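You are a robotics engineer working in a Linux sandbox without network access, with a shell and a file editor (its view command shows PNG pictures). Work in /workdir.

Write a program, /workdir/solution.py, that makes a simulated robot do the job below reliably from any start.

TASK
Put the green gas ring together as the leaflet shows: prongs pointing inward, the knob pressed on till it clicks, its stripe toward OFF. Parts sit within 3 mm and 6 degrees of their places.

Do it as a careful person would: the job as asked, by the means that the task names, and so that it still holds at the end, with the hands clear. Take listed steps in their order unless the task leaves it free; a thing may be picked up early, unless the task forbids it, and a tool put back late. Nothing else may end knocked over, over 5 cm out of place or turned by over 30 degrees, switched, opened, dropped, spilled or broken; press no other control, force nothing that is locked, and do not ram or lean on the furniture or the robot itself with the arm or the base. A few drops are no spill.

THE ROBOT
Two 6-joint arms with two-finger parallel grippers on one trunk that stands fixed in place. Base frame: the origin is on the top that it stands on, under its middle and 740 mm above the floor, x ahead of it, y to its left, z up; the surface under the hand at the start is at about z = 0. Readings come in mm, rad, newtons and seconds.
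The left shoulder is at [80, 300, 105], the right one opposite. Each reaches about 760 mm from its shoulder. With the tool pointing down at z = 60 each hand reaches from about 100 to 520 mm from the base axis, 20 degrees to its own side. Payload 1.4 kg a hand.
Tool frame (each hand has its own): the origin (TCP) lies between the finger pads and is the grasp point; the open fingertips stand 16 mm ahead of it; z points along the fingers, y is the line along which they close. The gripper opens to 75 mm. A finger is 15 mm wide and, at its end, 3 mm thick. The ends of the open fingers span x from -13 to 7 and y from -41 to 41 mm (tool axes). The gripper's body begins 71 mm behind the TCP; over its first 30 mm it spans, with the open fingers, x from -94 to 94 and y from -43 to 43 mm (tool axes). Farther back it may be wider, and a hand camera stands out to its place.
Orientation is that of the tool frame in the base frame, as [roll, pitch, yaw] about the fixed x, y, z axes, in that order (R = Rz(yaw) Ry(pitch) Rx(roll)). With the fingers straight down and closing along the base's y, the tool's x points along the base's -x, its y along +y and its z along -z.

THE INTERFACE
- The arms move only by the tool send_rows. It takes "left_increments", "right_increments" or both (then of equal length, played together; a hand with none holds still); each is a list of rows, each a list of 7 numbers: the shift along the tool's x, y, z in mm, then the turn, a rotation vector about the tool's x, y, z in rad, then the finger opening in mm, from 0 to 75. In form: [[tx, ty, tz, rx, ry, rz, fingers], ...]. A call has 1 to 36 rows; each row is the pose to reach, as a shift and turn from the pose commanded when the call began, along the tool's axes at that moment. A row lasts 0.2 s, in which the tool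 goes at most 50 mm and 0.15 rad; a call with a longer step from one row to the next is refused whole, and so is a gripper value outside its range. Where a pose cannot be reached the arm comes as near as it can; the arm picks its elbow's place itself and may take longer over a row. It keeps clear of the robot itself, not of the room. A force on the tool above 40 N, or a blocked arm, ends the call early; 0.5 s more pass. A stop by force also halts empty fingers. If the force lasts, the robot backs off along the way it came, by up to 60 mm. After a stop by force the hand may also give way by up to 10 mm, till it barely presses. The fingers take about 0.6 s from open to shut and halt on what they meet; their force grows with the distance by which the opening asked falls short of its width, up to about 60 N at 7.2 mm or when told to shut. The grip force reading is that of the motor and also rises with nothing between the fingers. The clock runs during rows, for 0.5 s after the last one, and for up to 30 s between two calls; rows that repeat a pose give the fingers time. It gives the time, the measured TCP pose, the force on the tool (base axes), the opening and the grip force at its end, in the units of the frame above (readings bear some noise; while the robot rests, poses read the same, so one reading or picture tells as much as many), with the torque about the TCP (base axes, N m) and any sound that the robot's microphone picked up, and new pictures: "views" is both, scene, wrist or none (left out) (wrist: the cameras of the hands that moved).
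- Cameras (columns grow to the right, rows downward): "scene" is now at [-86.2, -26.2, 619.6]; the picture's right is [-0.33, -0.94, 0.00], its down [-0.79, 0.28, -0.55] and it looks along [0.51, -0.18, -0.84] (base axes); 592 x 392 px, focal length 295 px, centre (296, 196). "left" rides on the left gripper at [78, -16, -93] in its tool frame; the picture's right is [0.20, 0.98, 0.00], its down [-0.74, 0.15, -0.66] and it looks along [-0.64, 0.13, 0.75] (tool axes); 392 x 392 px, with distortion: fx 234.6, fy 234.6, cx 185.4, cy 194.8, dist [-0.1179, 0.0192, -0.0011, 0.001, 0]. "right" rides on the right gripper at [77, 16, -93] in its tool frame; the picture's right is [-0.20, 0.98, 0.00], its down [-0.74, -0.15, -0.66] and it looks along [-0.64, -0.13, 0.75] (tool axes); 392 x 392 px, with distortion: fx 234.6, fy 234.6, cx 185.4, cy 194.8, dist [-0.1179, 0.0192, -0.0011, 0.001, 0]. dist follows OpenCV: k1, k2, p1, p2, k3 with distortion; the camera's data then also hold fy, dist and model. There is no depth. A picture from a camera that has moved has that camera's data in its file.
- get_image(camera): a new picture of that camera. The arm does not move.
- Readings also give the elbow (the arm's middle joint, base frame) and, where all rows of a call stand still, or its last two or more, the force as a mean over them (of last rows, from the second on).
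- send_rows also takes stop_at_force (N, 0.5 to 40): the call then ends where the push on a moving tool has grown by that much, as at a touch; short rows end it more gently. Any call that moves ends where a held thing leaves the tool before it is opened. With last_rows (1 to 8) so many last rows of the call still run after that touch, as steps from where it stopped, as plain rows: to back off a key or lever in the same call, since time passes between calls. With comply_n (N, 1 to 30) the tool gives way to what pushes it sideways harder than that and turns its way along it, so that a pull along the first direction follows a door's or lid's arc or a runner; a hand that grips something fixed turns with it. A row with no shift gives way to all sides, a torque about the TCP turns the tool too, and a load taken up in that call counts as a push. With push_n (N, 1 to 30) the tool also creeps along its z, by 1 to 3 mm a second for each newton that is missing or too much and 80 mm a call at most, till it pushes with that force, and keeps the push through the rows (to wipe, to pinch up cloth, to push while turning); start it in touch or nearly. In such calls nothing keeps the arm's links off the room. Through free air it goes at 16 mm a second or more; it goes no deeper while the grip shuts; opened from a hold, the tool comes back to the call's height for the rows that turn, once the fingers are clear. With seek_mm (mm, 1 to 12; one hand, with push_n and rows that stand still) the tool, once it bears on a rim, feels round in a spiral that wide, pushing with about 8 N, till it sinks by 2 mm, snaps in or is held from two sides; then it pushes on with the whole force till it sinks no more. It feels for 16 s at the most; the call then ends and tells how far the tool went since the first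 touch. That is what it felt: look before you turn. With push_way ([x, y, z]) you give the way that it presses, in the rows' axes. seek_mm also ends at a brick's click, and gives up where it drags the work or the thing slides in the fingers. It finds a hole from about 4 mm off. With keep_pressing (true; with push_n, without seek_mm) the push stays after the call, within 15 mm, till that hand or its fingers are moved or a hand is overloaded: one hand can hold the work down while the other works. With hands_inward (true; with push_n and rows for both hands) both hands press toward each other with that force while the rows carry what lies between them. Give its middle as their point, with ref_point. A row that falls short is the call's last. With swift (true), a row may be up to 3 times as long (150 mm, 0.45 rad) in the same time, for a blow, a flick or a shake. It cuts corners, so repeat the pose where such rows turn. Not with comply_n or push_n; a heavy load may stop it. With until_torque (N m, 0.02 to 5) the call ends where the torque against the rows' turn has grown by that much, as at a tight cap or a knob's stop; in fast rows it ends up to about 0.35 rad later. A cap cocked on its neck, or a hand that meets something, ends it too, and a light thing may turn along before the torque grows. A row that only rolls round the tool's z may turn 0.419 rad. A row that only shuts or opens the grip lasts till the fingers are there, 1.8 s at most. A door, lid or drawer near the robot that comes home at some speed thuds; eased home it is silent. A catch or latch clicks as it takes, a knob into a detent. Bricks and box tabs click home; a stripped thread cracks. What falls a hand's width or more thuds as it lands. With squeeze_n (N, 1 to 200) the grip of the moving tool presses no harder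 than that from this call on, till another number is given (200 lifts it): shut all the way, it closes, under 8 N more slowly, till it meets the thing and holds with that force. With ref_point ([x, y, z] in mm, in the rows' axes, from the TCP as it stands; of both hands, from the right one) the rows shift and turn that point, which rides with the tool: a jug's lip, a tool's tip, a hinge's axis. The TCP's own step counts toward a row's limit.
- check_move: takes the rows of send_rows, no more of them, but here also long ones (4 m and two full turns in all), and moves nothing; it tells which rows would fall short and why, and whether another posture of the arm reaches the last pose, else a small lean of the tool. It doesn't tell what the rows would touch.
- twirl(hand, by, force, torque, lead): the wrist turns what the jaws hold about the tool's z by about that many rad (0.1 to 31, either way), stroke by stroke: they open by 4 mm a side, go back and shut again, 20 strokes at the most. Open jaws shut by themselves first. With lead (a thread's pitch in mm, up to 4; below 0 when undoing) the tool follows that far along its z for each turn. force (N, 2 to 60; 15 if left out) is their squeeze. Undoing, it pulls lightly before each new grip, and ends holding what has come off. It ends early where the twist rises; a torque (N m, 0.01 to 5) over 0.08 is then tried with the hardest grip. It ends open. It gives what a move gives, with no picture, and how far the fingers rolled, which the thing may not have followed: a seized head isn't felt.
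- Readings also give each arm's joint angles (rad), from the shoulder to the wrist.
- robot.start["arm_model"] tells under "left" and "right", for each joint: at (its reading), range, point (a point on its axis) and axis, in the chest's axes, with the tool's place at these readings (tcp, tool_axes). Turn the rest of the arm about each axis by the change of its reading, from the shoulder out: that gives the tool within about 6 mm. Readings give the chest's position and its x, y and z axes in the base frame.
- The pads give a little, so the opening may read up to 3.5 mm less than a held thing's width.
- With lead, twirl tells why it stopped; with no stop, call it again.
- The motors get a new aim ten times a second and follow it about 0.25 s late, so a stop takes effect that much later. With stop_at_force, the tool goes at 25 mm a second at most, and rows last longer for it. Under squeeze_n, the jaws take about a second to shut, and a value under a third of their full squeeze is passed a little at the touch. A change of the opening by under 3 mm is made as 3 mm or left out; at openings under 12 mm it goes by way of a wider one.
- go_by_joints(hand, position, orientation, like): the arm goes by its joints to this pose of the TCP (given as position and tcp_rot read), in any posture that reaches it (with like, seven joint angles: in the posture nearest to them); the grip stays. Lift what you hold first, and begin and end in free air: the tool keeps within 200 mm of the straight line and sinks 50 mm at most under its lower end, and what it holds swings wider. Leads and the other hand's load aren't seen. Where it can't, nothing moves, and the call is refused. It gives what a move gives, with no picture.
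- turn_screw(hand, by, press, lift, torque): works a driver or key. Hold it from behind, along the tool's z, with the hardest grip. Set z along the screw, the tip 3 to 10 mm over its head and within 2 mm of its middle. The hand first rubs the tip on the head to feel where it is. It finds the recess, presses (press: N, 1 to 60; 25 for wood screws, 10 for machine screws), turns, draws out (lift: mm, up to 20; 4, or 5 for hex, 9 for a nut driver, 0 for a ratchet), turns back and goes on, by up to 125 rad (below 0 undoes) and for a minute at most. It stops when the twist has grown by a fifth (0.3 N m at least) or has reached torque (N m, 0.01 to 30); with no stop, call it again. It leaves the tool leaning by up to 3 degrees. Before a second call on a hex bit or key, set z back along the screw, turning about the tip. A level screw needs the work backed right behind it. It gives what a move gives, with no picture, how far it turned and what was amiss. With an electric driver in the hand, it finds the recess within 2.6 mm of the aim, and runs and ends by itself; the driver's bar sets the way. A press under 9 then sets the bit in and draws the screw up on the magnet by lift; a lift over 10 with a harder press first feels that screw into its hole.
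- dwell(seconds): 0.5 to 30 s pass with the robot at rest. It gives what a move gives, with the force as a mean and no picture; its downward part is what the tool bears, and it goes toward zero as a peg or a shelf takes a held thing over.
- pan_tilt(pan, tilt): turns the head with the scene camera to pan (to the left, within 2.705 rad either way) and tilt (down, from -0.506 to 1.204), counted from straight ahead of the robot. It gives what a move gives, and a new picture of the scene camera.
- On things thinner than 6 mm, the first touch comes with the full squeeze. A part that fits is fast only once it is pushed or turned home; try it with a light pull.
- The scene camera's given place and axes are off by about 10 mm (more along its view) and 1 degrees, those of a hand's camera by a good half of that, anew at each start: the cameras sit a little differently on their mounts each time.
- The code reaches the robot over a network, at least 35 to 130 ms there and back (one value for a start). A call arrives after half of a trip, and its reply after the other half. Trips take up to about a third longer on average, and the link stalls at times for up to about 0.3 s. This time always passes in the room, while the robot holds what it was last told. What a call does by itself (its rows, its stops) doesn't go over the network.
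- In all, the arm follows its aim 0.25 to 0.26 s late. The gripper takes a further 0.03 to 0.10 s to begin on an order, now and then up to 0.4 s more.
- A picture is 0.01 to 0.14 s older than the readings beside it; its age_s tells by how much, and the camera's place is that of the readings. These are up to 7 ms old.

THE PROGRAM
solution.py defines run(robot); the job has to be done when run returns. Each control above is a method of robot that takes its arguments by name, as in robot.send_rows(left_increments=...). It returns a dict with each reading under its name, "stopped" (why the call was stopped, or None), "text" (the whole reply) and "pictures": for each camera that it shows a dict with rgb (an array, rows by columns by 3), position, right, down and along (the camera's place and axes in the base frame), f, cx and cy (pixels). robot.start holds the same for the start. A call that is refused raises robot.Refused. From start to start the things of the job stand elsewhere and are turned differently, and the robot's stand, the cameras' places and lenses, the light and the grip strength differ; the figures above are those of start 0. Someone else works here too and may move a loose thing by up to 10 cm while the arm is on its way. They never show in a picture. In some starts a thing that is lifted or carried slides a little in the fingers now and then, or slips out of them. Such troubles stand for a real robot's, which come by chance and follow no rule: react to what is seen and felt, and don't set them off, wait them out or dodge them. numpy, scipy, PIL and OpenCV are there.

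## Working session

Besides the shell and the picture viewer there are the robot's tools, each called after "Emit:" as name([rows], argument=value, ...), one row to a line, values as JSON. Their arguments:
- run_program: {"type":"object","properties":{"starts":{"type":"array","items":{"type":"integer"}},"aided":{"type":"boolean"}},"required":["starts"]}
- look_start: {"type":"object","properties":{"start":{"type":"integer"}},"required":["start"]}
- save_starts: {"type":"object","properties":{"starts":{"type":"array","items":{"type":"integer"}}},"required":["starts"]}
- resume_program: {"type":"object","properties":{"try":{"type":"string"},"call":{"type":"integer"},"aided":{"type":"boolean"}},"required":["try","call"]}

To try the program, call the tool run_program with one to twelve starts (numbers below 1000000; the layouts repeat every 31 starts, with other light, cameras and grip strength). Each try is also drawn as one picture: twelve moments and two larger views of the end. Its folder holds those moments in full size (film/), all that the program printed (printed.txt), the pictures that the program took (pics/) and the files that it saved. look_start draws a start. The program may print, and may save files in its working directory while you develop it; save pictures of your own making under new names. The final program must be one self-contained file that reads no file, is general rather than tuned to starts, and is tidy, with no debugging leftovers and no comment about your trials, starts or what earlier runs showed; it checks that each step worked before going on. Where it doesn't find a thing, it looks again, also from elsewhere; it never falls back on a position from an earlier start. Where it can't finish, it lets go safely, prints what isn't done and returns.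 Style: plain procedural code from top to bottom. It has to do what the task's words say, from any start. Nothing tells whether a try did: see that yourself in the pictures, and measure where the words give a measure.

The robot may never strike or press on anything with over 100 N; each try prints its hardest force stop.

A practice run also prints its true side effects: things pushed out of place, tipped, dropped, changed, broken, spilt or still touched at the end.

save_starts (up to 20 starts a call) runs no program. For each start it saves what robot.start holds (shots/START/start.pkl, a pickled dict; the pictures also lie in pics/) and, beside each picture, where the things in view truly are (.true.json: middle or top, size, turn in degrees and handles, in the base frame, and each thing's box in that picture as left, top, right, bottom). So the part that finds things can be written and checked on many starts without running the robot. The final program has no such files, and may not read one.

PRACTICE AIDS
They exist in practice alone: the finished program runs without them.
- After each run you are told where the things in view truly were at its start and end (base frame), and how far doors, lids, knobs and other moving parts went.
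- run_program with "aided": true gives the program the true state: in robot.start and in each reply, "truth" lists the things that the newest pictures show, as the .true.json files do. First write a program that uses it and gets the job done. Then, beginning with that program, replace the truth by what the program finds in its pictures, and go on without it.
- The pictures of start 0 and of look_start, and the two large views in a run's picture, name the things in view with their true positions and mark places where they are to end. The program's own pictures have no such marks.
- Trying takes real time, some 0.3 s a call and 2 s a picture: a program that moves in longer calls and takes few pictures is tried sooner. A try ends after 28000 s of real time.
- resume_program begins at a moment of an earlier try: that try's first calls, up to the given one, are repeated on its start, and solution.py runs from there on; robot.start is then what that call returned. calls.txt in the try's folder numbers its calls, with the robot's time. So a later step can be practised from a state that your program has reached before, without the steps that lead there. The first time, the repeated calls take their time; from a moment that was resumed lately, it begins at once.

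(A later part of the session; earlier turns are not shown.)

```bash
cd /workdir/src; cat k_a_prong.py k_hand.py
```

```text
# ---------------------------------------------------------------------------
# How a prong sits in the fingers. The camera sees it edge on, where only its corners show how far it has slid
# ---------------------------------------------------------------------------

SLID, STRAYED, PITCHED = np.meshgrid(np.arange(-3, 22.1, 0.5), np.arange(-4, 4.1, 0.5), np.arange(-6, 6.1, 0.5) * DEG, indexing="ij")
SLIDES = SLID[:, 0, 0]
CORNER_WEIGHTS = (3.5, 3.5, 1.5, 2, 2, 1.5, 1.5)
CORNER_X, CORNER_Z = np.meshgrid(np.arange(-10, 10.1, 0.5), np.arange(-28, 9.1, 0.5), indexing="ij")


def corner_map(shot, T, slid, k, rim):
    """The log odds that corner k of the prong at T (camera frame) is shifted by CORNER_X and CORNER_Z; None if it is hidden.

    A corner shows as a step in brightness across the prong's thickness, with even iron on its inner side.
    """
    corner, lowered = PRONG_OUTLINE[k], T @ pose(-slid * UP)
    eye = inv(lowered)[[0, 2], 3]
    ends = [PRONG_OUTLINE[(k + s) % 7] for s in (-1, 1)
            if unit(eye - corner) @ (s * unit(PRONG_OUTLINE[(k + s) % 7] - corner)[::-1] * [1, -1]) > 0.08]
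    across = np.linspace(-2, 2, 5)
    across = across[~hidden(apply(lowered, [(corner[0], y, corner[1]) for y in across]), apply(lowered, shape_of("prong")["triangles"]))]
    if not ends or len(across) < 2:
        return None
    x, z = corner[0] + CORNER_X, corner[1] + CORNER_Z
    if corner[1] == 0:
        x, z = x + 0.6 * np.sign(corner[0]) * np.clip(rim - z, -1, 1), np.maximum(z, rim)
    X = apply(T, np.stack(np.broadcast_arrays(x[..., None], across, z[..., None]), -1)).reshape(-1, 3)
    seen = np.float32(~hidden(X, shot["fingers"]) & in_picture(shot, X)).reshape(-1, len(across))
    uv, ways = project(shot, X), [np.diff(project(shot, apply(lowered, [(p[0], 0, p[1]) for p in (corner, end)])), axis=0) for end in ends]

    def profile(way, pixels):
        colours = sample(shot["smooth"], uv[:, None] + unit(way) * pixels[:, None]).reshape(*seen.shape, len(pixels), 3)
        return (colours * seen[..., None, None]).sum(1) / np.maximum(seen.sum(1), 1)[:, None, None]

    inside = np.array([profile(way, np.linspace(1.6, np.clip(norm(way[0]) - 1.2, 1.7, 7), 5)) for way in ways])
    tone = np.log((inside.mean((0, 2)) + 4) / (shot["iron"] + 4))
    over = profile(max(ways, key=norm), np.arange(-2.25, 2.3, 0.75))
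    steps = ((over[:, 2:] - over[:, :-2]) ** 2).sum(2)
    merit = (bell(np.maximum(tone.mean(1) - 0.3, 0) / 0.15, (tone[:, 2] - tone[:, 0]) / 0.15)
             * steps[:, 2] / (steps[:, 2] + 4 * inside.var(2).sum(2).mean(0) + 100) * steps[:, 2] / (steps.max(1) + 1e-6))
    merit = gaussian_filter(maximum_filter(merit.reshape(x.shape), (1, 2)), 0.7)
    return np.minimum(seen.sum(1) / 3, 1).reshape(x.shape) * np.log((0.1 + merit) / 0.3)


def slide_evidence(shot, T, pad, slid, rim):
    """The log odds that a picture gives to each way of sitting in the fingers."""
    fingers = moved(fingers_shape(shot["opening"]), inv(mount(shot["hand"])))
    smooth = cv2.GaussianBlur(shot["rgb"].astype(np.float32), (0, 0), 0.5)
    on_fingers = above_gripper() & ~widened(np.uint8(~covered(shot, fingers, np.eye(4), 0)), 3)
    shot = dict(shot, free=above_gripper(), fingers=fingers["triangles"], smooth=smooth, iron=np.median(smooth[on_fingers], axis=0))
    total = np.zeros(SLID.shape)
    for k, (x, z) in enumerate(PRONG_OUTLINE - pad[[0, 2]]):
        if (odds := corner_map(shot, T, slid, k, rim)) is not None:
            cells = [2 * (STRAYED + z * PITCHED - CORNER_X.min()), 2 * (-SLID - x * PITCHED - CORNER_Z.min())]
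            total += CORNER_WEIGHTS[k] * map_coordinates(odds, cells, order=1, mode="nearest")
    return total


def begin_prong(held):
    """Takes the prong's present pose in the fingers as the one from which its slide is counted."""
    held.update(gripped=held["pose"], slid=0.0, chances=bell(SLIDES + 0.5), evidence=None, sure=True)


def follow_prong(shot, held, seat):
    """Updates where the prong sits in the fingers, over a seat (camera frame). What has been felt there outweighs pictures."""
    T, pad = inv(mount(shot["hand"])) @ held["gripped"], apply(inv(held["gripped"]), 10 * UP)
    evidence = slide_evidence(shot, T, pad, held["slid"], SOCKET_DEPTH - (inv(seat) @ T)[2, 3])
    held["looks"] += 1
    loosened = np.maximum(SLID, 0) + held["loosened"]
    usual = bell(STRAYED / (0.5 + 0.05 * loosened), PITCHED / (0.5 + 0.09 * loosened) / DEG)
    usual /= usual.sum((1, 2), keepdims=True)
    before = gaussian_filter(held["chances"] / held["chances"].sum(), 0.6)
    further = np.cumsum(before) / np.cumsum(before).sum()
    before = bell(SLIDES) if held["felt"] else before + (0.2 if held["looks"] < 3 else 0.04) * further
    chances = before * (usual * np.exp(evidence)).sum((1, 2))
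    near = bell((SLIDES - SLIDES[gaussian_filter(chances, 2).argmax()]) / 2.5) * chances
    slid = near @ SLIDES / near.sum()
    if held["evidence"] is not None and abs(slid - held["slid"]) < 2:
        evidence = (evidence + held["evidence"]) / 2
    weights = bell((SLID - slid) / 0.7) * usual * np.exp(evidence)
    strayed, pitched = (np.average(values, weights=weights) for values in (STRAYED, PITCHED))
    shift = pose(pad + [strayed, 0, -slid], ry(pitched)) @ pose(-pad)
    held.update(pose=held["gripped"] @ shift, slid=slid, chances=chances, evidence=evidence,
                sure=chances[np.abs(SLIDES - slid) < 3].sum() > 0.9 * chances.sum())
    trace("   prong", slid, shift[0, 3], pitched / DEG, held["sure"])


# ---------------------------------------------------------------------------
# Taking a part and putting it down, by what the hand's camera shows
# ---------------------------------------------------------------------------

SHIVER = np.array([0.6, 1.3, -1.3, 1.1, 1.1, 1.1]) * DEG
HOVER, KNOB_PUSH = 4.5, 30
ASIDE = [(0, 0), (0, 0), (2.2, 0), (-2.2, 0), (0, 2), (0, -2)]


def shiver(hand, poses, strengths):
    """Moves through poses with shivering joints, which undoes their friction; their sag is aimed off."""
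    aims = []
    for i, (T, strength) in enumerate(zip(poses, strengths)):
        q = np.clip(joints_for(hand, T) + now["sag"][hand], LOWEST, HIGHEST)
        swing = SHIVER * np.minimum(1, np.minimum(q - LOWEST, HIGHEST - q) / np.abs(SHIVER))
        aims.append(forward(hand, q - (-1) ** i * strength * swing * np.clip(fold_gap(hand, q, span(hand)) / 15, 0.4, 1)))
    move(hand, line(now["aim"][hand], aims[0])[:-1] + aims)


def settle(hand, T, mm=0.8, point=(0, 0, 0)):
    """Brings a point of the tool to its place at T with a dying shiver, and learns the sag. False if it stays far off."""
    sag, strengths = now["sag"][hand], np.r_[0, np.linspace(0.9, 0.1, 14), 0, 0]
    for _ in range(4):
        shiver(hand, [T] * len(strengths), strengths)
        now["sag"][hand] = np.clip(now["sag"][hand] + 0.5 * (joints_for(hand, T) - joints(hand)), -1.2 * DEG, 1.2 * DEG)
        miss = apply(T, point) - apply(tool(hand), point)
        trace("     settle", miss, now["sag"][hand] / DEG * [1, 1, 1, DEG, DEG, DEG], leeway(joints_for(hand, T)))
        if norm(miss * [1, 1, 0.4]) < mm:
            return True
    if norm(miss) > 4.5:
        now["sag"][hand] = sag
    return norm(miss) < 4.5


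def slide(hand, shift, mm=4.0):
    """Shifts the tool in a straight line from where it is aimed."""
    T = true_tool(hand, inverse(hand, now["aim"][hand]))
    aims = [aim_for(hand, U) for U in line(T, pose(shift) @ T, mm)]
    move(hand, aims + aims[-1:])


def rack_near(shot, T):
    """The rack's slots look alike: this is T, or a place one slot along that fits the picture clearly better."""
    def merit(y):
        fit = locate(shot, loaded("rack"), inv(camera_of(shot)) @ T @ pose([0, y, 0]), spread(6, 6, 4, 1, 1, 2.5), tries=2)
        return (fit["merit"] if fit else 0) + 0.05 * (y == 0)

    return T @ pose([0, max((0, SLOT_PITCH, -SLOT_PITCH), key=merit), 0])


def see_base(shot, base, afresh=False):
    """Where the stove or the rack is, as this picture shows it. If that is ill known, its own edges have to show clearly."""
    shot, slot = without_load(shot), "stove" if base == "stove" else "loose"
    if base == "rack":
        suppose(slot, rack_near(shot, where("rack")), on_table(6, 2.5))
    if base == "rack" or afresh:
        fit = sight_standing(shot, slot, loaded(base, weight=0.2), 0.4)
    else:
        fit = sight_standing(shot, slot, loaded(base), 0.23)
    if fit is None:
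        raise Lost(base)
    note(base, place_of(slot))
    return camera_of(shot) @ fit["pose"]


def see_thing(shot, name, mm):
    """Where a part is, as this picture shows it, if it is within about mm of where it was."""
    site = things[name]
    if site["on"]:
        return see_base(shot, site["on"]) @ site["pose"]
    tilt, turn = (0.4, 1.5) if name in PRONGS else (0.001, 0.1 if kind_of(name)["round"] else 2 * mm)
    suppose("loose", site["pose"], spread(mm, mm, 3, tilt, tilt, turn))
    fit = sight_standing(shot, "loose", shape_of(name), 0.25 if name in PRONGS else 0.3 + 0.025 * mm)
    if fit is None:
        raise Lost(name)
    note(name, pose([*place_of("loose")[:2, 3], site["pose"][2, 3]], place_of("loose")[:3, :3]))
    if name == "knob" and turned_round(shot, fit["pose"]):
        raise Lost(name)
    return camera_of(shot) @ fit["pose"]


def turned_round(shot, T):
    """Whether the knob at T (camera frame) shows its stripe at the wrong end of the fin."""
    points = np.array([[[(s * x, y, 26.9) for y in np.linspace(-2.5, 2.5, 7)] for x in range(5, 13)] for s in (1, -1)])
    grey = sample(brightness(shot, shape_of("knob"), 0.6), project(shot, apply(T, points)).reshape(16, 7, 2))
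    stripe, plain = np.median(grey.max(1).reshape(2, 8), axis=1)
    return stripe < plain and unit(inv(T)[:3, 3] - 26.9 * UP)[2] > 0.35


def holding(hand):
    return reading(hand, "gripper_width") > 0.45 * now["held"][hand]["grip"]["width"]


def edge_on(held):
    return held["grip"]["width"] == PRONG_THICKNESS


def see_held(hand, site, pressed=False):
    """Updates where the part sits in the hand, and gives the pose of the site under it, from a new picture."""
    held, shot, blockers = now["held"][hand], snap(hand), []
    if not holding(hand):
        raise Setback(f"the {held['name']} has left the fingers")
    base = see_base(shot, site["on"]) if site["on"] else np.eye(4)
    behind = inv(camera_of(shot)) @ base
    if not edge_on(held):
        if site["on"]:
            own = apply(inv(mount(hand)) @ held["pose"], held["shape"]["triangles"])
            shot["free"] = shot["free"] & ~lined(shot, loaded(site["on"]), behind, [own])
            blockers = [apply(behind, loaded(site["on"])["triangles"])]
        follow_part(shot, held, blockers, pressed)
    elif site["on"]:
        follow_prong(shot, held, behind @ site["pose"])
    return base @ site["pose"]


def follow_part(shot, held, blockers, pressed):
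    """Fits the held part where it was in the fingers and farther off; it has slid if that explains the picture better."""
    hand = shot["hand"]
    doubt = held["doubt"] + (in_fingers(held, 0.5, 0.7) if pressed else in_fingers(held, 0.15, 0.15))
    wide = doubt + in_fingers(held, 0.8, 3.5) + spread(0, 0, 5, 0, 0, 0)
    fit, slid = (locate(shot, held["shape"], inv(mount(hand)) @ held["pose"], covariance, blockers) for covariance in (doubt, wide))
    trace("   held", held["name"], *[f["share"] if f else None for f in (fit, slid)])
    if slid and slid["merit"] > max(0.45, fit["share"] + 0.03 if fit else 0):
        trace("SLID", held["name"], twist_to(inv(mount(hand)) @ held["pose"], slid["pose"]))
        fit, doubt = slid, wide
    if fit and fit["merit"] > 0.35:
        held.update(pose=mount(hand) @ fit["pose"], doubt=np.linalg.inv(np.linalg.inv(doubt) + 0.5 * fit["information"]))


def in_fingers(held, mm, degrees):
    """The covariance of a held part's pose, which the pads leave free mainly within their plane."""
    A = adjoint(inv(held["pose"]))
    across, twist = min(mm, 0.6), min(degrees, 2.5 if held["name"] == "dish" else 1.0)
    return A @ spread(mm, across, mm, twist, degrees, twist) @ A.T


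def approach(name, site, choices):
    """Goes to look at a part from above the first of these legs' grips that the robot finds in reach; or gives None."""
    for leg in choices[:8]:
        hand, grip = leg["hand"], leg["grip"]
        park(other(hand))
        set_fingers(hand, grip["opening"])
        hold, leave = (in_room(s) @ pose(R=rz(turn)) @ grip["pose"]
                       for s, turn in ((things[name], leg["turn"]), (site, leg["last_turn"])))
        near = pose(rise_at(name, things[name], grip)) @ hold
        inward = pose(4 * unit((foot(hand) - hold[:3, 3]) * [1, 1, 0]) - 2 * UP)
        if not can_stand(hand, pose(rise_at(name, site, grip)) @ leave, leave):
            now["failures"].append((hand, joints_for(hand, leave)))
        elif not travel(hand, raised(hand, joints_for(hand, near), 35), [aim_for(hand, T) for T in (near, inward @ hold)]):
            now["failures"].append((hand, joints_for(hand, hold)))
        else:
            return leg
    if len(now["failures"]) > 40:
        raise Setback(f"no way to take the {name}")
    return None


def take(name, leg, site):
    hand, grip = leg["hand"], pose(R=rz(leg["turn"])) @ leg["grip"]["pose"]
    T, rise = where(name), rise_at(name, things[name], leg["grip"])
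    now["stance"] = hand, joints_for(hand, T @ grip)
    for _ in range(4):
        settle(hand, pose(rise) @ T @ grip, 0.8)
        T = see_thing(snap(hand), name, 3)
        miss = twist_to(pose(rise) @ T @ grip, tool(hand))
        if norm(miss[:2]) < 1.2 and norm(miss[3:]) < 1.2 * DEG:
            break
    for _ in range(3):
        shift = (T @ grip)[:3, 3] - tool(hand)[:3, 3]
        if abs(shift[2]) > 0.6:
            slide(hand, shift * [0, 0, 1])
    for _ in range(3):
        T = see_thing(snap(hand), name, 1.5)
        off = twist_to(tool(hand), T @ grip)
        trace("grip", name, off)
        if norm(off[:3]) < 2.4 or norm(off[:3]) > 10:
            break
        settle(hand, T @ grip, 1.2)
    if norm(off[:3]) > 3.5:
        raise Setback(f"the fingers do not come round the {name}")
    set_fingers(hand, 0)
    width = reading(hand, "gripper_width")
    if width < 1.4 or abs(width - leg["grip"]["width"]) > 3.8:
        raise Lost(name)
    inside = nudge(np.eye(4), off * [1, 0, 1, 0, 1, name == "knob" and leg["grip"]["width"] > 20]) @ inv(grip)
    source = things[name]
    held = now["held"][hand] = dict(name=name, shape=shape_of(name), grip=leg["grip"], pose=inside, target=site,
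                                    sites=[site, source] if source["on"] else [site], snaps=now["snaps"],
                                    slid=0.0, sure=True, felt=False, looks=0, loosened=0.0 if source["on"] else 8.0)
    held["doubt"] = in_fingers(held, 1.2, 1.5)
    if edge_on(held):
        begin_prong(held)
    forget(name)
    slide(hand, rise + 3 * UP)
    see_held(hand, source)


def slid_by(held):
    return (inv(held["pose"]) - held["grip"]["pose"])[2, 3]


def hangs_loose(held):
    """Whether a prong has slid so far that it may have swung round in the fingers."""
    return edge_on(held) and slid_by(held) > 15


def carry(hand, site):
    """Brings the held part over a site and gives its place there, turned as suits the arm."""
    held = now["held"][hand]
    name, grip = held["name"], dict(held["grip"], pose=inv(held["pose"]))
    held["felt"] = False
    park(other(hand))
    for _, turn in stances(hand, name, site, [grip], 0)[0][:8]:
        seat = site["pose"] @ pose(R=rz(turn))
        hold = in_room(dict(site, pose=seat)) @ grip["pose"]
        near = pose(rise_at(name, site, grip)) @ hold
        now["stance"] = hand, joints_for(hand, hold)
        if travel(hand, raised(hand, joints_for(hand, near), 25), [aim_for(hand, T) for T in (near, hold)]):
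            return dict(site, pose=seat)
    raise Setback(f"no way to carry the {name}")


def see_miss(hand, site, pressed=False):
    """The site's pose and how far the held part is from it, as a new picture shows them."""
    seat = see_held(hand, site, pressed)
    return seat, twist_to(seat, tool(hand) @ now["held"][hand]["pose"])


def hover(hand, seat, point, mm):
    """Settles the held part at a point in the seat's frame."""
    inside = now["held"][hand]["pose"]
    return settle(hand, seat @ pose(point) @ inv(inside), mm, inside[:3, 3])


def creep(hand, seat, start, end):
    """Shivers the held part from one point in the seat's frame to another; gives how far from the seat the readings have it."""
    inside = now["held"][hand]["pose"]
    points = [start] * 3 + list(np.linspace(start, end, int(np.clip(abs(end[2] - start[2]) / 0.9, 2, 24)))) + [end] * 3
    shiver(hand, [seat @ pose(point) @ inv(inside) for point in points], [0.6] * (len(points) - 3) + [0.4, 0.2, 0])
    return twist_to(seat, tool(hand) @ inside)


def feel_length(hand, seat, height):
    """Lowers the prong's foot from that height onto the seat's rim, which tells for sure how far it has slid."""
    held = now["held"][hand]
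    hover(hand, seat, [-7, 3.5, height], 2)
    press(hand, 2)
    slid = twist_to(seat, tool(hand) @ held["gripped"])[2] - KINDS["prong"]["entry"]
    trace("FELT", slid, held["slid"])
    slide(hand, (8 if slid > -6 else 24) * UP)
    if slid > -6:
        held.update(pose=held["gripped"] @ pose(-slid * UP), felt=True, loosened=held["loosened"] + max(slid, 0))
        begin_prong(held)
    return slid > -6


def line_up(hand, site):
    """Holds the part just over its place. Gives the place's pose, and whether the part has got there."""
    held = now["held"][hand]
    low = kind_of(held["name"])["entry"] + HOVER
    for look in range(8):
        seat, miss = see_miss(hand, site)
        trace("align", held["name"], miss)
        if held["slid"] > 5:
            if not feel_length(hand, seat, low + 5):
                break
        elif abs(miss[2] - low) < 4 and norm(miss[:2]) < 1.2 + 0.3 * look and norm(miss[3:] * [1, 1, 0.5]) < (0.7 + 0.2 * look) * DEG:
            return seat, True
        elif miss[2] > low + 22 or norm(miss[:2]) > 5 or (look < 2 and miss[2] > low + 5 and not held["sure"]):
            hover(hand, seat, (low + 12) * UP, 3)
        elif not hover(hand, seat, low * UP, 1.2):
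            break
    return seat, False


def press(hand, force, **options):
    """Lowers the tool till it pushes straight down with that force."""
    T = tool(hand)
    way = twist_to(aim_for(hand, T), aim_for(hand, pose(-UP) @ T))[:3]
    call("send_rows", **rows_to(hand, [now["aim"][hand]] * (3 if options else 14)), push_n=force,
         push_way=list(map(float, way)), **options)
    trace("press", now["reading"]["text"].split("\n"), reading(hand, "contact_force"))
    take_aim(hand)


def let_go(hand, site):
    held = now["held"].pop(hand)
    grip = held["grip"]
    set_fingers(hand, min(grip["opening"], grip["width"] + (14 if grip["width"] < 60 else 7)))
    note(held["name"], site["pose"], site["on"])
    if grip["width"] == LEG_WIDTH:
        slide(hand, -18 * tool(hand)[:3, 2])
    slide(hand, (grip["clear"] + 2 - 0.7 * max(slid_by(held), 0)) * UP)


def goes_home(hand, site, seat):
    """Shivers the part into its seat, and presses the knob till it clicks. False if it stays on the rim or does not click."""
    held = now["held"][hand]
    entry = kind_of(held["name"])["entry"]
    miss = (entry + HOVER) * UP
    for depth in (entry - 8, -3):
        miss = creep(hand, seat, miss[:3], [*miss[:2], depth])
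        trace("sink", held["name"], miss)
        if miss[2] > entry - 2:
            break
    if held["name"] == "knob" and miss[2] < 6.5:
        for options in ({"seek_mm": 3}, {}):
            press(hand, KNOB_PUSH, **options)
            if now["snaps"] > held["snaps"]:
                trace("after", "knob", np.zeros(6))
                return True
    if not edge_on(held):
        _, miss = see_miss(hand, site, True)
    trace("after", held["name"], miss)
    return held["name"] != "knob" and miss[2] < 0.45 * entry + 0.5 and norm(miss[:2]) < 6.5 and norm(miss[3:5]) < 7 * DEG


def put(hand, site):
    """Sets the held part down. On the stove or rack it is aimed a little aside after misses."""
    site, held = carry(hand, site), now["held"][hand]
    if not site["on"]:
        see_held(hand, site)
        settle(hand, pose(8 * UP) @ site["pose"] @ inv(held["pose"]), 3)
        press(hand, 2)
        return let_go(hand, site)
    for attempt, aside in enumerate(ASIDE):
        seat, there = line_up(hand, site)
        if there and goes_home(hand, site, seat @ pose([*aside, 0])):
            return let_go(hand, site)
        stuck = twist_to(seat, tool(hand) @ held["pose"])[:3]
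        free = creep(hand, seat, stuck, stuck + (kind_of(held["name"])["entry"] + HOVER) * UP)
        held.update(loosened=held["loosened"] + 1.5, evidence=None)
        if attempt and hangs_loose(held):
            break
        if edge_on(held) and attempt in (0, 3):
            feel_length(hand, seat, free[2])
    raise Setback(f"the {held['name']} does not go into its place")


def see_placed(shot, name, site):
    """The fit of a part at a site on the stove or rack, with how far it is from there; None if that is out of sight."""
    base = inv(camera_of(shot)) @ see_base(shot, site["on"])
    blockers = [apply(base, loaded(site["on"], name)["triangles"])]
    fit = locate(shot, shape_of(name), base @ site["pose"], spread(2, 2, 3, 3, 3, 0.1 if kind_of(name)["round"] else 4), blockers)
    if fit is None or fit["amount"] < 25:
        return None
    fit["miss"] = twist_to(base @ site["pose"], fit["pose"])
    trace("placed", name, fit["share"], int(fit["amount"]), fit["miss"])
    return fit


def check_placed(name, shot):
    """Makes sure that a part sits as it should, looking from elsewhere as long as there is doubt."""
    site, fits = things[name], []
    for look in range(3):
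        shot = shot if shot and not look else look_at_site(name, site)
        if shot and (fit := see_placed(shot, name, site)):
            if fit["share"] > 0.33 and np.abs(fit["miss"][:3]).max() < 3 and norm(fit["miss"][3:5]) < 5 * DEG:
                return
            fits.append(fit)
    if len(fits) < 2:
        return
    best = max(fits, key=lambda fit: fit["share"])
    if best["share"] < 0.33:
        raise Lost(name)
    note(name, nudge(site["pose"], best["miss"] * [1, 1, 1, 0, 0, 0]), site["on"])
    if site["on"] == "stove":
        now["amiss"].add(name)
    raise Setback(f"the {name} does not sit right")
```

```bash
cd /workdir/src; cat h_move.py j_plan.py
```

```text
# ---------------------------------------------------------------------------
# Moving
# ---------------------------------------------------------------------------

OUTWARD, BACKWARD = -1.15, -2.2

now = {}


class Setback(Exception):
    """A step did not go as it should."""


class Lost(Setback):
    """A thing is not where it was."""

    def __init__(self, name):
        super().__init__(f"lost sight of the {name}")
        self.name = name


class Hopeless(Exception):
    """The job cannot be finished."""


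def call(control, **arguments):
    """Uses one of the robot's controls and keeps its reply as the newest reading."""
    try:
        now["reading"] = getattr(now["robot"], control)(**arguments)
    except now["robot"].Refused as refusal:
        raise Setback(f"{control} was refused: {refusal}") from None
    now["snaps"] += "snap" in str(now["reading"].get("heard"))
    return now["reading"]


def reading(hand, name):
    return now["reading"][f"{hand}_{name}"]


def measured(hand):
    return pose(reading(hand, "position"), Rotation.from_euler("xyz", reading(hand, "tcp_rot")).as_matrix())


def joints(hand):
    return inverse(hand, measured(hand))


def tool(hand):
    return true_tool(hand, joints(hand))


def aim_for(hand, T):
    """The reading at which the tool truly is at T."""
    return forward(hand, joints_for(hand, T))


def take_aim(hand):
    """Makes the commanded pose a known one: that where the tool is."""
    now["aim"][hand] = measured(hand)
    with suppress(Setback):
        call("go_by_joints", hand=hand, position=list(map(float, reading(hand, "position"))),
             orientation=list(map(float, reading(hand, "tcp_rot"))))


def rows_to(hand, aims):
    rows, last = [], np.zeros(3)
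    for T in aims:
        twist = twist_to(now["aim"][hand], T)
        last = min(twist[3:], twist[3:] - 2 * np.pi * unit(twist[3:]), key=lambda turn: norm(turn - last))
        rows.append([*map(float, twist[:3]), *map(float, last), now["opening"][hand]])
    return {f"{hand}_increments": rows}


def in_reach(hand, aims):
    """Asks the robot whether it can go through these poses without meeting itself."""
    some = [aims[int(i)] for i in np.linspace(0, len(aims) - 1, min(len(aims), 36)).round()]
    try:
        now["why"] = now["robot"].check_move(**rows_to(hand, some))["text"]
        return "every row is in reach" in now["why"]
    except now["robot"].Refused as e:
        now["why"] = str(e)
        return False


def move(hand, aims):
    """Plays poses as rows."""
    while aims:
        count = next((i for i, T in enumerate(aims[:36]) if norm(twist_to(now["aim"][hand], T)[3:]) > 2), 36)
        part, aims = aims[:count], aims[count:]
        reply = call("send_rows", **rows_to(hand, part))
        now["aim"][hand] = part[-1]
        if reply["stopped"] or "out of reach" in reply["text"]:
            take_aim(hand)
            if reply["stopped"]:
                raise Setback(f"the {hand} arm was stopped: {reply['stopped']}")
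            return


def line(A, B, mm=12.0):
    twist = twist_to(A, B)
    count = int(max(norm(twist[:3]) / mm, norm(twist[3:]) / 0.08)) + 1
    return [nudge(A, twist * (i + 1) / count) for i in range(count)]


def set_fingers(hand, opening):
    now["opening"][hand] = float(opening)
    move(hand, [now["aim"][hand]] * 4)


def joint_steps(hand, postures, mm=30.0):
    """Postures along straight lines in joint space, near enough together to be rows."""
    steps = [postures[0]]
    for a, b in zip(postures, postures[1:]):
        tools = [forward(hand, q) for q in np.linspace(a, b, 7)]
        twists = np.array([twist_to(A, B) for A, B in zip(tools, tools[1:])])
        count = int(6 * max(norm(twists[:, :3]).max() / mm, norm(twists[:, 3:]).max() / 0.125)) + 1
        steps += list(np.linspace(a, b, count + 1)[1:])
    return steps


def raised(hand, q, mm):
    """The tool that much higher: straight up, or swung up from the shoulder where the wrist cannot follow."""
    T = forward(hand, q)
    higher = inverse(hand, pose(mm * UP) @ T)
    return higher if leeway(higher) > 0.03 else q - np.array([0, mm / max(norm((T[:3, 3] - foot(hand))[:2]), 200), 0, 0, 0, 0])


def high_posture(turn, roll=0.0):
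    return np.array([turn, -0.1, 1.6, 1.3, np.pi / 2, roll])


def folded_posture(turn, roll=0.0):
    return np.array([turn, -0.6, 1.97, 1.5, np.pi / 2, roll])


def upright_posture(turn):
    return np.array([turn, 0.0, 1.0, 1.5, np.pi / 2, 0.0])


def travel_boxes():
    """The obstacles and the layer in which loose things lie."""
    return [*obstacles.values(), box(np.eye(4), [-2000, -2000, -100], [2000, 2000, 45])]


def span(hand):
    return max(reading(hand, "gripper_width"), now["opening"][hand])


def carried_balls(hand):
    """The gripper and its load, which may have slid down unseen."""
    balls = [gripper_balls(hand, span(hand)), tip_balls(span(hand))]
    if hand in now["held"]:
        balls += [shape_balls(now["held"][hand]["shape"], now["held"][hand]["pose"] @ pose(-slid * UP)) for slid in (0, 12)]
    return np.vstack(balls)


def ways(hand, goal):
    """Ways to a posture that keep 20 mm from everything, or gain that gap as they leave their ends; short ones first."""
    start, balls, boxes = inverse(hand, now["aim"][hand]), carried_balls(hand), travel_boxes()

    def detours(q):
        up = raised(hand, q, 40)
        return [[], [up], [raised(hand, q, 90)], [up, high_posture(q[0], q[5])], [up, high_posture(0.6 * q[0], q[5])],
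                [raised(hand, q, 60), high_posture(q[0])], [up, folded_posture(q[0])], [folded_posture(q[0])],
                [up, raised(hand, q, 90) * [0.7, 1, 1, 1, 1, 1]]]

    candidates = [[start, *out, *back[::-1], goal] for out in detours(start) for back in detours(goal)]
    for postures in sorted(candidates, key=lambda c: (np.abs(np.diff(c, axis=0)) @ [1, 1, 1, 0.5, 0.5, 0.3]).sum()):
        if any(leeway(q) < 0.01 for q in postures[1:]):
            continue
        steps = joint_steps(hand, postures)
        aims = [forward(hand, q) for q in steps]
        gone = np.r_[0, np.cumsum(norm(np.diff([T[:3, 3] for T in aims], axis=0)))][:, None]
        found = np.array([np.r_[arm_gaps(hand, q, balls, boxes), fold_gap(hand, q, span(hand)) + 20] for q in steps])
        if (found + 2 > np.minimum(20, np.minimum(found[0] + 0.15 * gone, found[-1] + 0.15 * (gone[-1] - gone)))).all():
            yield aims[1:]


def can_stand(hand, *poses):
    """Asks the robot whether the tool could come down through these poses."""
    aims = [aim_for(hand, T) for T in poses]
    return any(in_reach(hand, way + aims) for way in islice(ways(hand, raised(hand, joints_for(hand, poses[0]), 25)), 2))


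def travel(hand, goal, then=()):
    """Goes to a posture, if there is a way and the poses that are to follow are in reach too."""
    for aims in islice(ways(hand, goal), 3):
        if in_reach(hand, aims) and (not then or in_reach(hand, aims[::3] + aims[-1:] + list(then))):
            move(hand, line(now["aim"][hand], aims[0], 15)[:-1] + aims + aims[-1:])
            return True
    return False


def rest(hand, goal):
    return np.abs(inverse(hand, now["aim"][hand]) - goal).max() < 0.03 or travel(hand, goal)


def park(hand):
    """Takes the arm out of the other one's way: high up and outward where there is room for that, else folded."""
    upright = [upright_posture(turn) for turn in (OUTWARD, BACKWARD)]
    roomy = [q for q in upright if arm_gaps(hand, q, carried_balls(hand), travel_boxes()).min() > 40]
    return any(rest(hand, q) for q in [*roomy[:1], folded_posture(OUTWARD)])


def lift(hand):
    q = inverse(hand, now["aim"][hand])
    aims = [forward(hand, p) for p in joint_steps(hand, [q, raised(hand, q, 15), raised(hand, q, 35)], 5)[1:]]
    if in_reach(hand, aims):
        move(hand, aims)


def snap(hand):
    shot = dict(now["robot"].get_image(camera=hand)["pictures"][hand], hand=hand, joints=joints(hand),
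                opening=reading(hand, "gripper_width"))
    return dict(shot, free=beside_fingers(shot))


def without_load(shot):
    """The same picture with the pixels of the held part left out."""
    held = now["held"].get(shot["hand"])
    if held is None:
        return shot
    return dict(shot, free=shot["free"] & ~covered(shot, held["shape"], inv(mount(shot["hand"])) @ held["pose"]))


def viewpoints(hand, point, distance, seed=0, along=np.zeros(3)):
    """Postures from which the hand's camera has a point in its clear upper half.

    The first are near, free of glare, along the given line, and do not look past the stove's edge.
    """
    rng, ray = np.random.default_rng(seed), unit(np.array([0, -0.33, 1]))
    balls, boxes, rated, aside = carried_balls(hand), travel_boxes(), [], gaps(point[None], 0, [obstacles["stove"]])[0]
    for _ in range(400):
        lean, far = rng.uniform(-0.5, 0.5), distance * rng.uniform(0.9, 1.6)
        R = rot([*rng.normal(0, 0.15, 2), 0]) @ rz(rng.uniform(-np.pi, np.pi)) @ ry(lean) @ DOWN
        q = joints_for(hand, pose(point - R @ apply(mount(hand), far * ray), R))
        sightline = R @ mount(hand)[:3, :3] @ ray
        glare = max(0.5 - np.arccos(-UP @ sightline), 0)
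        if leeway(q) > 0.06 and arm_gaps(hand, q, balls, boxes)[:-1].min() > 25 and fold_gap(hand, q, span(hand)) > 10:
            passing = gaps(point - np.arange(0, 200, 10)[:, None] * sightline, 0, [obstacles["stove"]])[0]
            rated.append((far / distance + 0.5 * max(-lean, 0) + glare - 1.5 * min(abs(along @ sightline), 0.7)
                          + (aside > 0) * np.clip(min(aside, 30) - passing, 0, 30) / 20, q))
    return [q for _, q in sorted(rated, key=lambda r: r[0])]


# ---------------------------------------------------------------------------
# The kit, and the choice of hand, grip and halfway stops
# ---------------------------------------------------------------------------

PRONG_THICKNESS, LEG_WIDTH, LEG_COST = 6, 21.6, 5
TILTS = (0, 8, 16, 23, 29, 34, 39, -10, -19, -27, -34, -39)


def grips(tips, clear, width, opening, turns=(0,), tilts=TILTS, x=0, cost=0, frame=np.eye(4)):
    """Tool poses in a part's frame: the fingertips that high, the tool tilted about the line along which they close.

    clear is the rise that frees the open fingers.
    """
    return [dict(pose=frame @ pose([x, 0, tips + 6 * np.cos(tilt) + 7 * abs(np.sin(tilt))], rz(turn) @ ry(-tilt) @ DOWN)
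                 @ pose([0, 0, -10]), clear=clear, width=width, opening=opening, cost=cost + 3 * tilt ** 2)
            for turn in np.multiply(turns, DEG) for tilt in np.multiply(tilts, DEG)]


def kind(shape, grips, entry, seats, round=True):
    """entry is how deep the part goes into its seat."""
    return dict(shape=shape, grips=grips, entry=entry, seats=seats, round=round)


KINDS = {
    "dish": kind(dish_shape(), grips(0, 24, 3, 26, (0, 180), frame=pose([0, 60.6, 6], rx(-14 * DEG))), 17, [pose([0, 0, 56.8])]),
    "head": kind(head_shape(), grips(5, 33, 54, 74) + grips(5, 33, 54, 64, cost=1), 12.5, [pose([0, 0, 61.5])]),
    "ring": kind(ring_shape(), grips(3, 22, 54, 74) + grips(3, 22, 54, 64, cost=1), 6, [pose([0, 0, 86.5])]),
    "cap": kind(cap_shape(), grips(3, 24, 57, 75) + grips(3, 24, 57, 66, cost=1), 6.7, [pose([0, 0, 93.7])]),
    "prong": kind(prong_shape(), grips(30, 46, PRONG_THICKNESS, 30, (0, 180), x=1)
                  + grips(46, 30, PRONG_THICKNESS, 30, (0, 180), TILTS + (46, 53), x=1, cost=1.5)
                  + grips(50, 30, 62, 75, (90, -90), x=20.1, cost=13.5), 15,
                  [T @ pose([0, 0, 56.5], rz(np.pi)) for T in SOCKETS], False),
    "knob": kind(knob_shape(), grips(12.5, 30, 10.4, 32, (0, 180)) + grips(14.5, 30, 10.4, 32, (0, 180), (45, 49))
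                 + grips(2, 30, 33.6, 52, range(0, 360, 20), TILTS + (44,), cost=2.5), 10,
                 [pose([SPINDLE_X, 0, 59.5])], False),
}

# A prong may lie anyhow: it is then taken by its faces from any side, or across its leg. On the table it rests
# on its foot, on its foot and the tip of its arm, on its back, or on either face.
ODD_GRIPS = [grip for z, angle in product((29, 42, 55), range(0, 360, 10))
             for grip in grips(-6, 45, PRONG_THICKNESS, 20, (0, 180), [0], cost=2 + abs(z - 42) / 8, frame=pose([1, 0, z], ry(angle * DEG)))]
ODD_GRIPS += [grip for z, face in product((29, 42), (-90, 90))
              for grip in grips(-2.4, 25, LEG_WIDTH, 38, (-90, 90), (-37, -30, -18, 0, 18, 30, 37), cost=4 + (42 - z) / 8,
                                frame=pose([0, 0, z], rx(face * DEG)))]
PRONG_RESTS = [np.eye(3), ry(57.7 * DEG), ry(-np.pi / 2), rx(np.pi / 2), rx(-np.pi / 2)]

BASES = {"stove": stove_shape(), "rack": rack_shape(), "leaflet": leaflet_shape()}

PRONGS = [f"prong {k}" for k in range(4)]
ORDER = ["dish", "head", "ring", "cap", *PRONGS, "knob"]

things = {}


def note(name, T, on=None):
    """Records where a thing is: T is in the frame of the stove or rack that it is on, else in the base frame."""
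    things[name] = dict(pose=T, on=on)
    obstacles.pop((name, "perhaps"), None)
    now["last place"][name] = where(name)[:3, 3] * [1, 1, 0]
    for each in [name] + [n for n in things if things[n]["on"] == name]:
        low, high = bounds(shape_of(each))
        pad = [0, 5, 0] if each.startswith("prong") else 0
        obstacles[each] = box(where(each), low - pad, high + pad)


def forget(name):
    now["amiss"].discard(name)
    things.pop(name, None)
    obstacles.pop(name, None)


def kind_of(name):
    return KINDS[name.split()[0]]


def shape_of(name):
    return BASES[name] if name in BASES else kind_of(name)["shape"]


def radius_of(name):
    return bounds(shape_of(name))[1][1]


def in_room(site):
    return where(site["on"]) @ site["pose"] if site["on"] else site["pose"]


def where(name):
    return in_room(things[name])


def on_stove(name):
    return name in things and things[name]["on"] == "stove"


def seated(name):
    return on_stove(name) and name not in now["amiss"]


def loaded(base, but=None, weight=1.0):
    """The shape of the stove or rack with all that is on it; the edges of that load count with the given weight."""
    shape = joined([BASES[base]] + [moved(shape_of(n), t["pose"]) for n, t in things.items() if t["on"] == base and n != but],
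                   mix=BASES[base]["mix"])
    shape["edges"][len(BASES[base]["edges"]):, 14] *= weight
    return shape


def rise_at(name, site, grip):
    return max(grip["clear"], kind_of(name)["entry"] + 10 if site["on"] else 0) * UP


def relief(name, T):
    """A function that gives the height of points near T over all else that stands there, which counts as 2 mm wider."""
    corner, heights = T[:2, 3] - 200, np.zeros((400, 400), np.float32)
    near = [n for n in things if n not in (name, "leaflet") and n in obstacles and gaps(T[None, :3, 3], 0, [obstacles[n]])[0] < 150]
    triangles = [triangle for n in near for triangle in apply(where(n), shape_of(n)["triangles"])]
    for triangle in sorted(triangles, key=lambda triangle: triangle[:, 2].max()):
        cv2.fillConvexPoly(heights, (triangle[:, :2] - corner)[:, ::-1].round().astype(np.int32), triangle[:, 2].max())
    heights = maximum_filter(heights, 5)
    return lambda points: points[:, 2] - map_coordinates(heights, (points[:, :2] - corner).T, order=0)


def fingers_fit(height_over, hold, grip):
    """Whether the fingers can come down and shut. Across a leg that lies flat they reach down to what is under it."""
    points = np.vstack([fingers_shape(opening)["edges"][:, :3] for opening in (grip["opening"], grip["width"])])
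    return height_over(apply(hold, points)).min() > (-1 if grip["width"] == LEG_WIDTH else 2.5)


def shunned(hand, q):
    """Postures in which something has failed cost more, and so do those like them."""
    return sum(2 * bell(norm(q - p) / 0.12) + 0.5 * bell(norm(q - p) / 0.8) for h, p in now["failures"] if h == hand)


def stances(hand, name, site, grips, caution):
    """For each grip, the (cost, turn of the part) pairs with which the hand can take or leave a part at a site."""
    T, boxes = in_room(site), [b for n, b in obstacles.items() if n != name]
    beside = [b for n, b in obstacles.items() if n not in (name, "table", site["on"])
              and not (site["on"] and n in things and things[n]["on"] == site["on"])]
    turns = np.arange(0, 360, 12) * DEG if kind_of(name)["round"] else [0.0]
    if name == "dish" and site["on"]:
        turns = [turn for turn in turns if abs(wrap(4 * turn)) < 100 * DEG]
    height_over = relief(name, T) if name.startswith("prong") and not site["on"] else None
    result, least = [], 0.005 + 0.007 * caution
    for grip in grips:
        result.append([])
        for turn in turns:
            hold = T @ pose(R=rz(turn)) @ grip["pose"]
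            if (hold[2, 2] > -0.4 or leeway(q := joints_for(hand, hold)) < least
                    or leeway(above := joints_for(hand, pose(rise_at(name, site, grip)) @ hold)) < least):
                continue
            fold = min(fold_gap(hand, q, grip["opening"]), fold_gap(hand, above, grip["opening"])) + 9 - 6 * caution
            if height_over:
                gap = fingers_fit(height_over, hold, grip) and arm_gaps(hand, q, gripper_balls(hand), boxes).min()
            else:
                tips = tip_balls(grip["opening"])
                gap = min(arm_gaps(hand, q, gripper_balls(hand, grip["opening"]), boxes).min(),
                          gaps(apply(hold, tips[:, :3]), tips[:, 3], beside).min())
            if gap > 1 + 3 * caution and fold > 1:
                strain = 0.04 / min(leeway(q), leeway(above))
                result[-1].append((1.5 * strain + strain ** 3 + 8 / gap + 20 / fold + 0.05 * q[5] ** 2 + shunned(hand, q), turn))
        result[-1].sort()
    return result


def all_stances(name, site, grips):
    """For each hand and grip, the stances for taking a part at a site and those for leaving it there."""
    leaves = [found for hand in SIDE for found in stances(hand, name, site, grips, now["caution"])]
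    on_edge = abs(in_room(site)[2, 1]) < 0.6
    return [[] if on_edge and grip["width"] == LEG_WIDTH else found for grip, found in zip(grips * 2, leaves)], leaves


def legs(grips, source, target):
    """The ways to carry a part between two sites, which are given by their stances; cheap ones first."""
    found = [dict(cost=cost + leaves[0][0] + grip["cost"], hand=hand, grip=grip, turn=turn, last_turn=leaves[0][1])
             for (hand, grip), takes, leaves in zip(product(SIDE, grips), source[0], target[1])
             if leaves for cost, turn in takes]
    return sorted(found, key=lambda leg: leg["cost"])


def leg_costs(grips, options):
    """What the cheapest leg costs from each site to each other one."""
    takes, leaves = (np.array([[found[0][0] if found else np.inf for found in option[k]] for option in options]) for k in (0, 1))
    return (takes[:, None] + leaves + [LEG_COST + grip["cost"] for grip in grips * 2]).min(2)


def bare_sites(name, middle):
    """Places among the kit, near a point, where a part can be set down, to be taken again with another hand or grip."""
    boxes = [b for n, b in obstacles.items() if n not in (name, "table")] + BODY
    bare = cv2.convexHull(np.vstack(room["kit"])[:, :2].astype(np.float32))
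    radius, chosen = np.ptp(bounds(shape_of(name)), axis=0).max() / 2, []
    for p in sorted(grid_round(middle, 450, 30) + 10 * UP, key=lambda p: norm(p - middle)):
        if (all(norm(p - c) > 80 for c in chosen) and gaps(p[None], radius + 30, boxes).min() > 0
                and cv2.pointPolygonTest(bare, tuple(p[:2]), True) > radius):
            chosen.append(p)
    rests = PRONG_RESTS if name.startswith("prong") else [np.eye(3)]
    yaws = [0] if kind_of(name)["round"] else np.arange(0, 360, 45) * DEG
    sites = []
    for R in rests:
        low, high = bounds(moved(shape_of(name), pose(R=R)))
        rest = pose(-np.r_[(low + high)[:2] / 2, low[2]], R)
        sites += [dict(pose=flat(p[0], p[1], yaw) @ rest, on=None) for p in chosen[:4 if len(rests) > 1 else 8] for yaw in yaws]
    return sites


def plan_part(name):
    """The part, the next site on its way to its seat, and the legs that lead there. A fallen prong may be stood anywhere."""
    seat = min(kind_of(name)["seats"], key=lambda T: norm((where("stove") @ T - where(name))[:3, 3]))
    goals, grips = [dict(pose=seat, on="stove")], kind_of(name)["grips"]
    if name in PRONGS and not things[name]["on"]:
        goals, grips = free_sites(), grips + ODD_GRIPS
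    sites = [things[name], *goals]
    options = [all_stances(name, site, grips) for site in sites]
    if leg_costs(grips, options)[0, 1:].min() > 14 and not (name in PRONGS and things[name]["on"]):
        sites += bare_sites(name, (where(name) + where("stove") @ seat)[:3, 3] / 2)
        options += [all_stances(name, site, grips) for site in sites[len(options):]]
    costs, before = dijkstra(leg_costs(grips, options), indices=0, return_predecessors=True)
    end = 1 + costs[1:1 + len(goals)].argmin()
    if np.isinf(costs[end]):
        now["caution"] /= 2
        raise Setback(f"the {name} is out of reach") if things[name]["on"] else Lost(name)
    while before[end] > 0:
        end = before[end]
    return name, sites[end], legs(grips, options[0], options[end])


def free_sites():
    """The sockets of the stove and the slots of the rack that no prong stands in."""
    sites = [dict(pose=T, on="stove") for T in KINDS["prong"]["seats"]] + [dict(pose=T, on="rack") for T in SLOTS]
    return [site for site in sites if site["on"] in things
            and all(norm((in_room(site) - where(name))[:3, 3]) > 20 for name in PRONGS if name in obstacles)]


def plan_prong():
    """The same for the prongs, which may stop at any free slot or socket; the socket that is hardest to serve comes first."""
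    free, grips = free_sites(), KINDS["prong"]["grips"]
    options = [all_stances(name, things[name], grips) for name in PRONGS] + [all_stances("prong", site, grips) for site in free]
    waiting = [i for i, name in enumerate(PRONGS) if not seated(name)]
    steps = leg_costs(grips, options)
    steps[:, [i for i, name in enumerate(PRONGS) if seated(name)]] -= 3
    costs, before, _ = dijkstra(steps, indices=waiting, return_predecessors=True, min_only=True)
    ends = [i for i, site in enumerate(free, len(PRONGS)) if site["on"] == "stove" and costs[i] < np.inf]
    if not ends:
        now["caution"] /= 2
        raise Setback("the prongs are out of reach")
    end = max(ends, key=lambda i: costs[i])
    while before[end] >= len(PRONGS):
        end = before[end]
    return PRONGS[before[end]], free[end - len(PRONGS)], legs(grips, options[before[end]], options[end])
```

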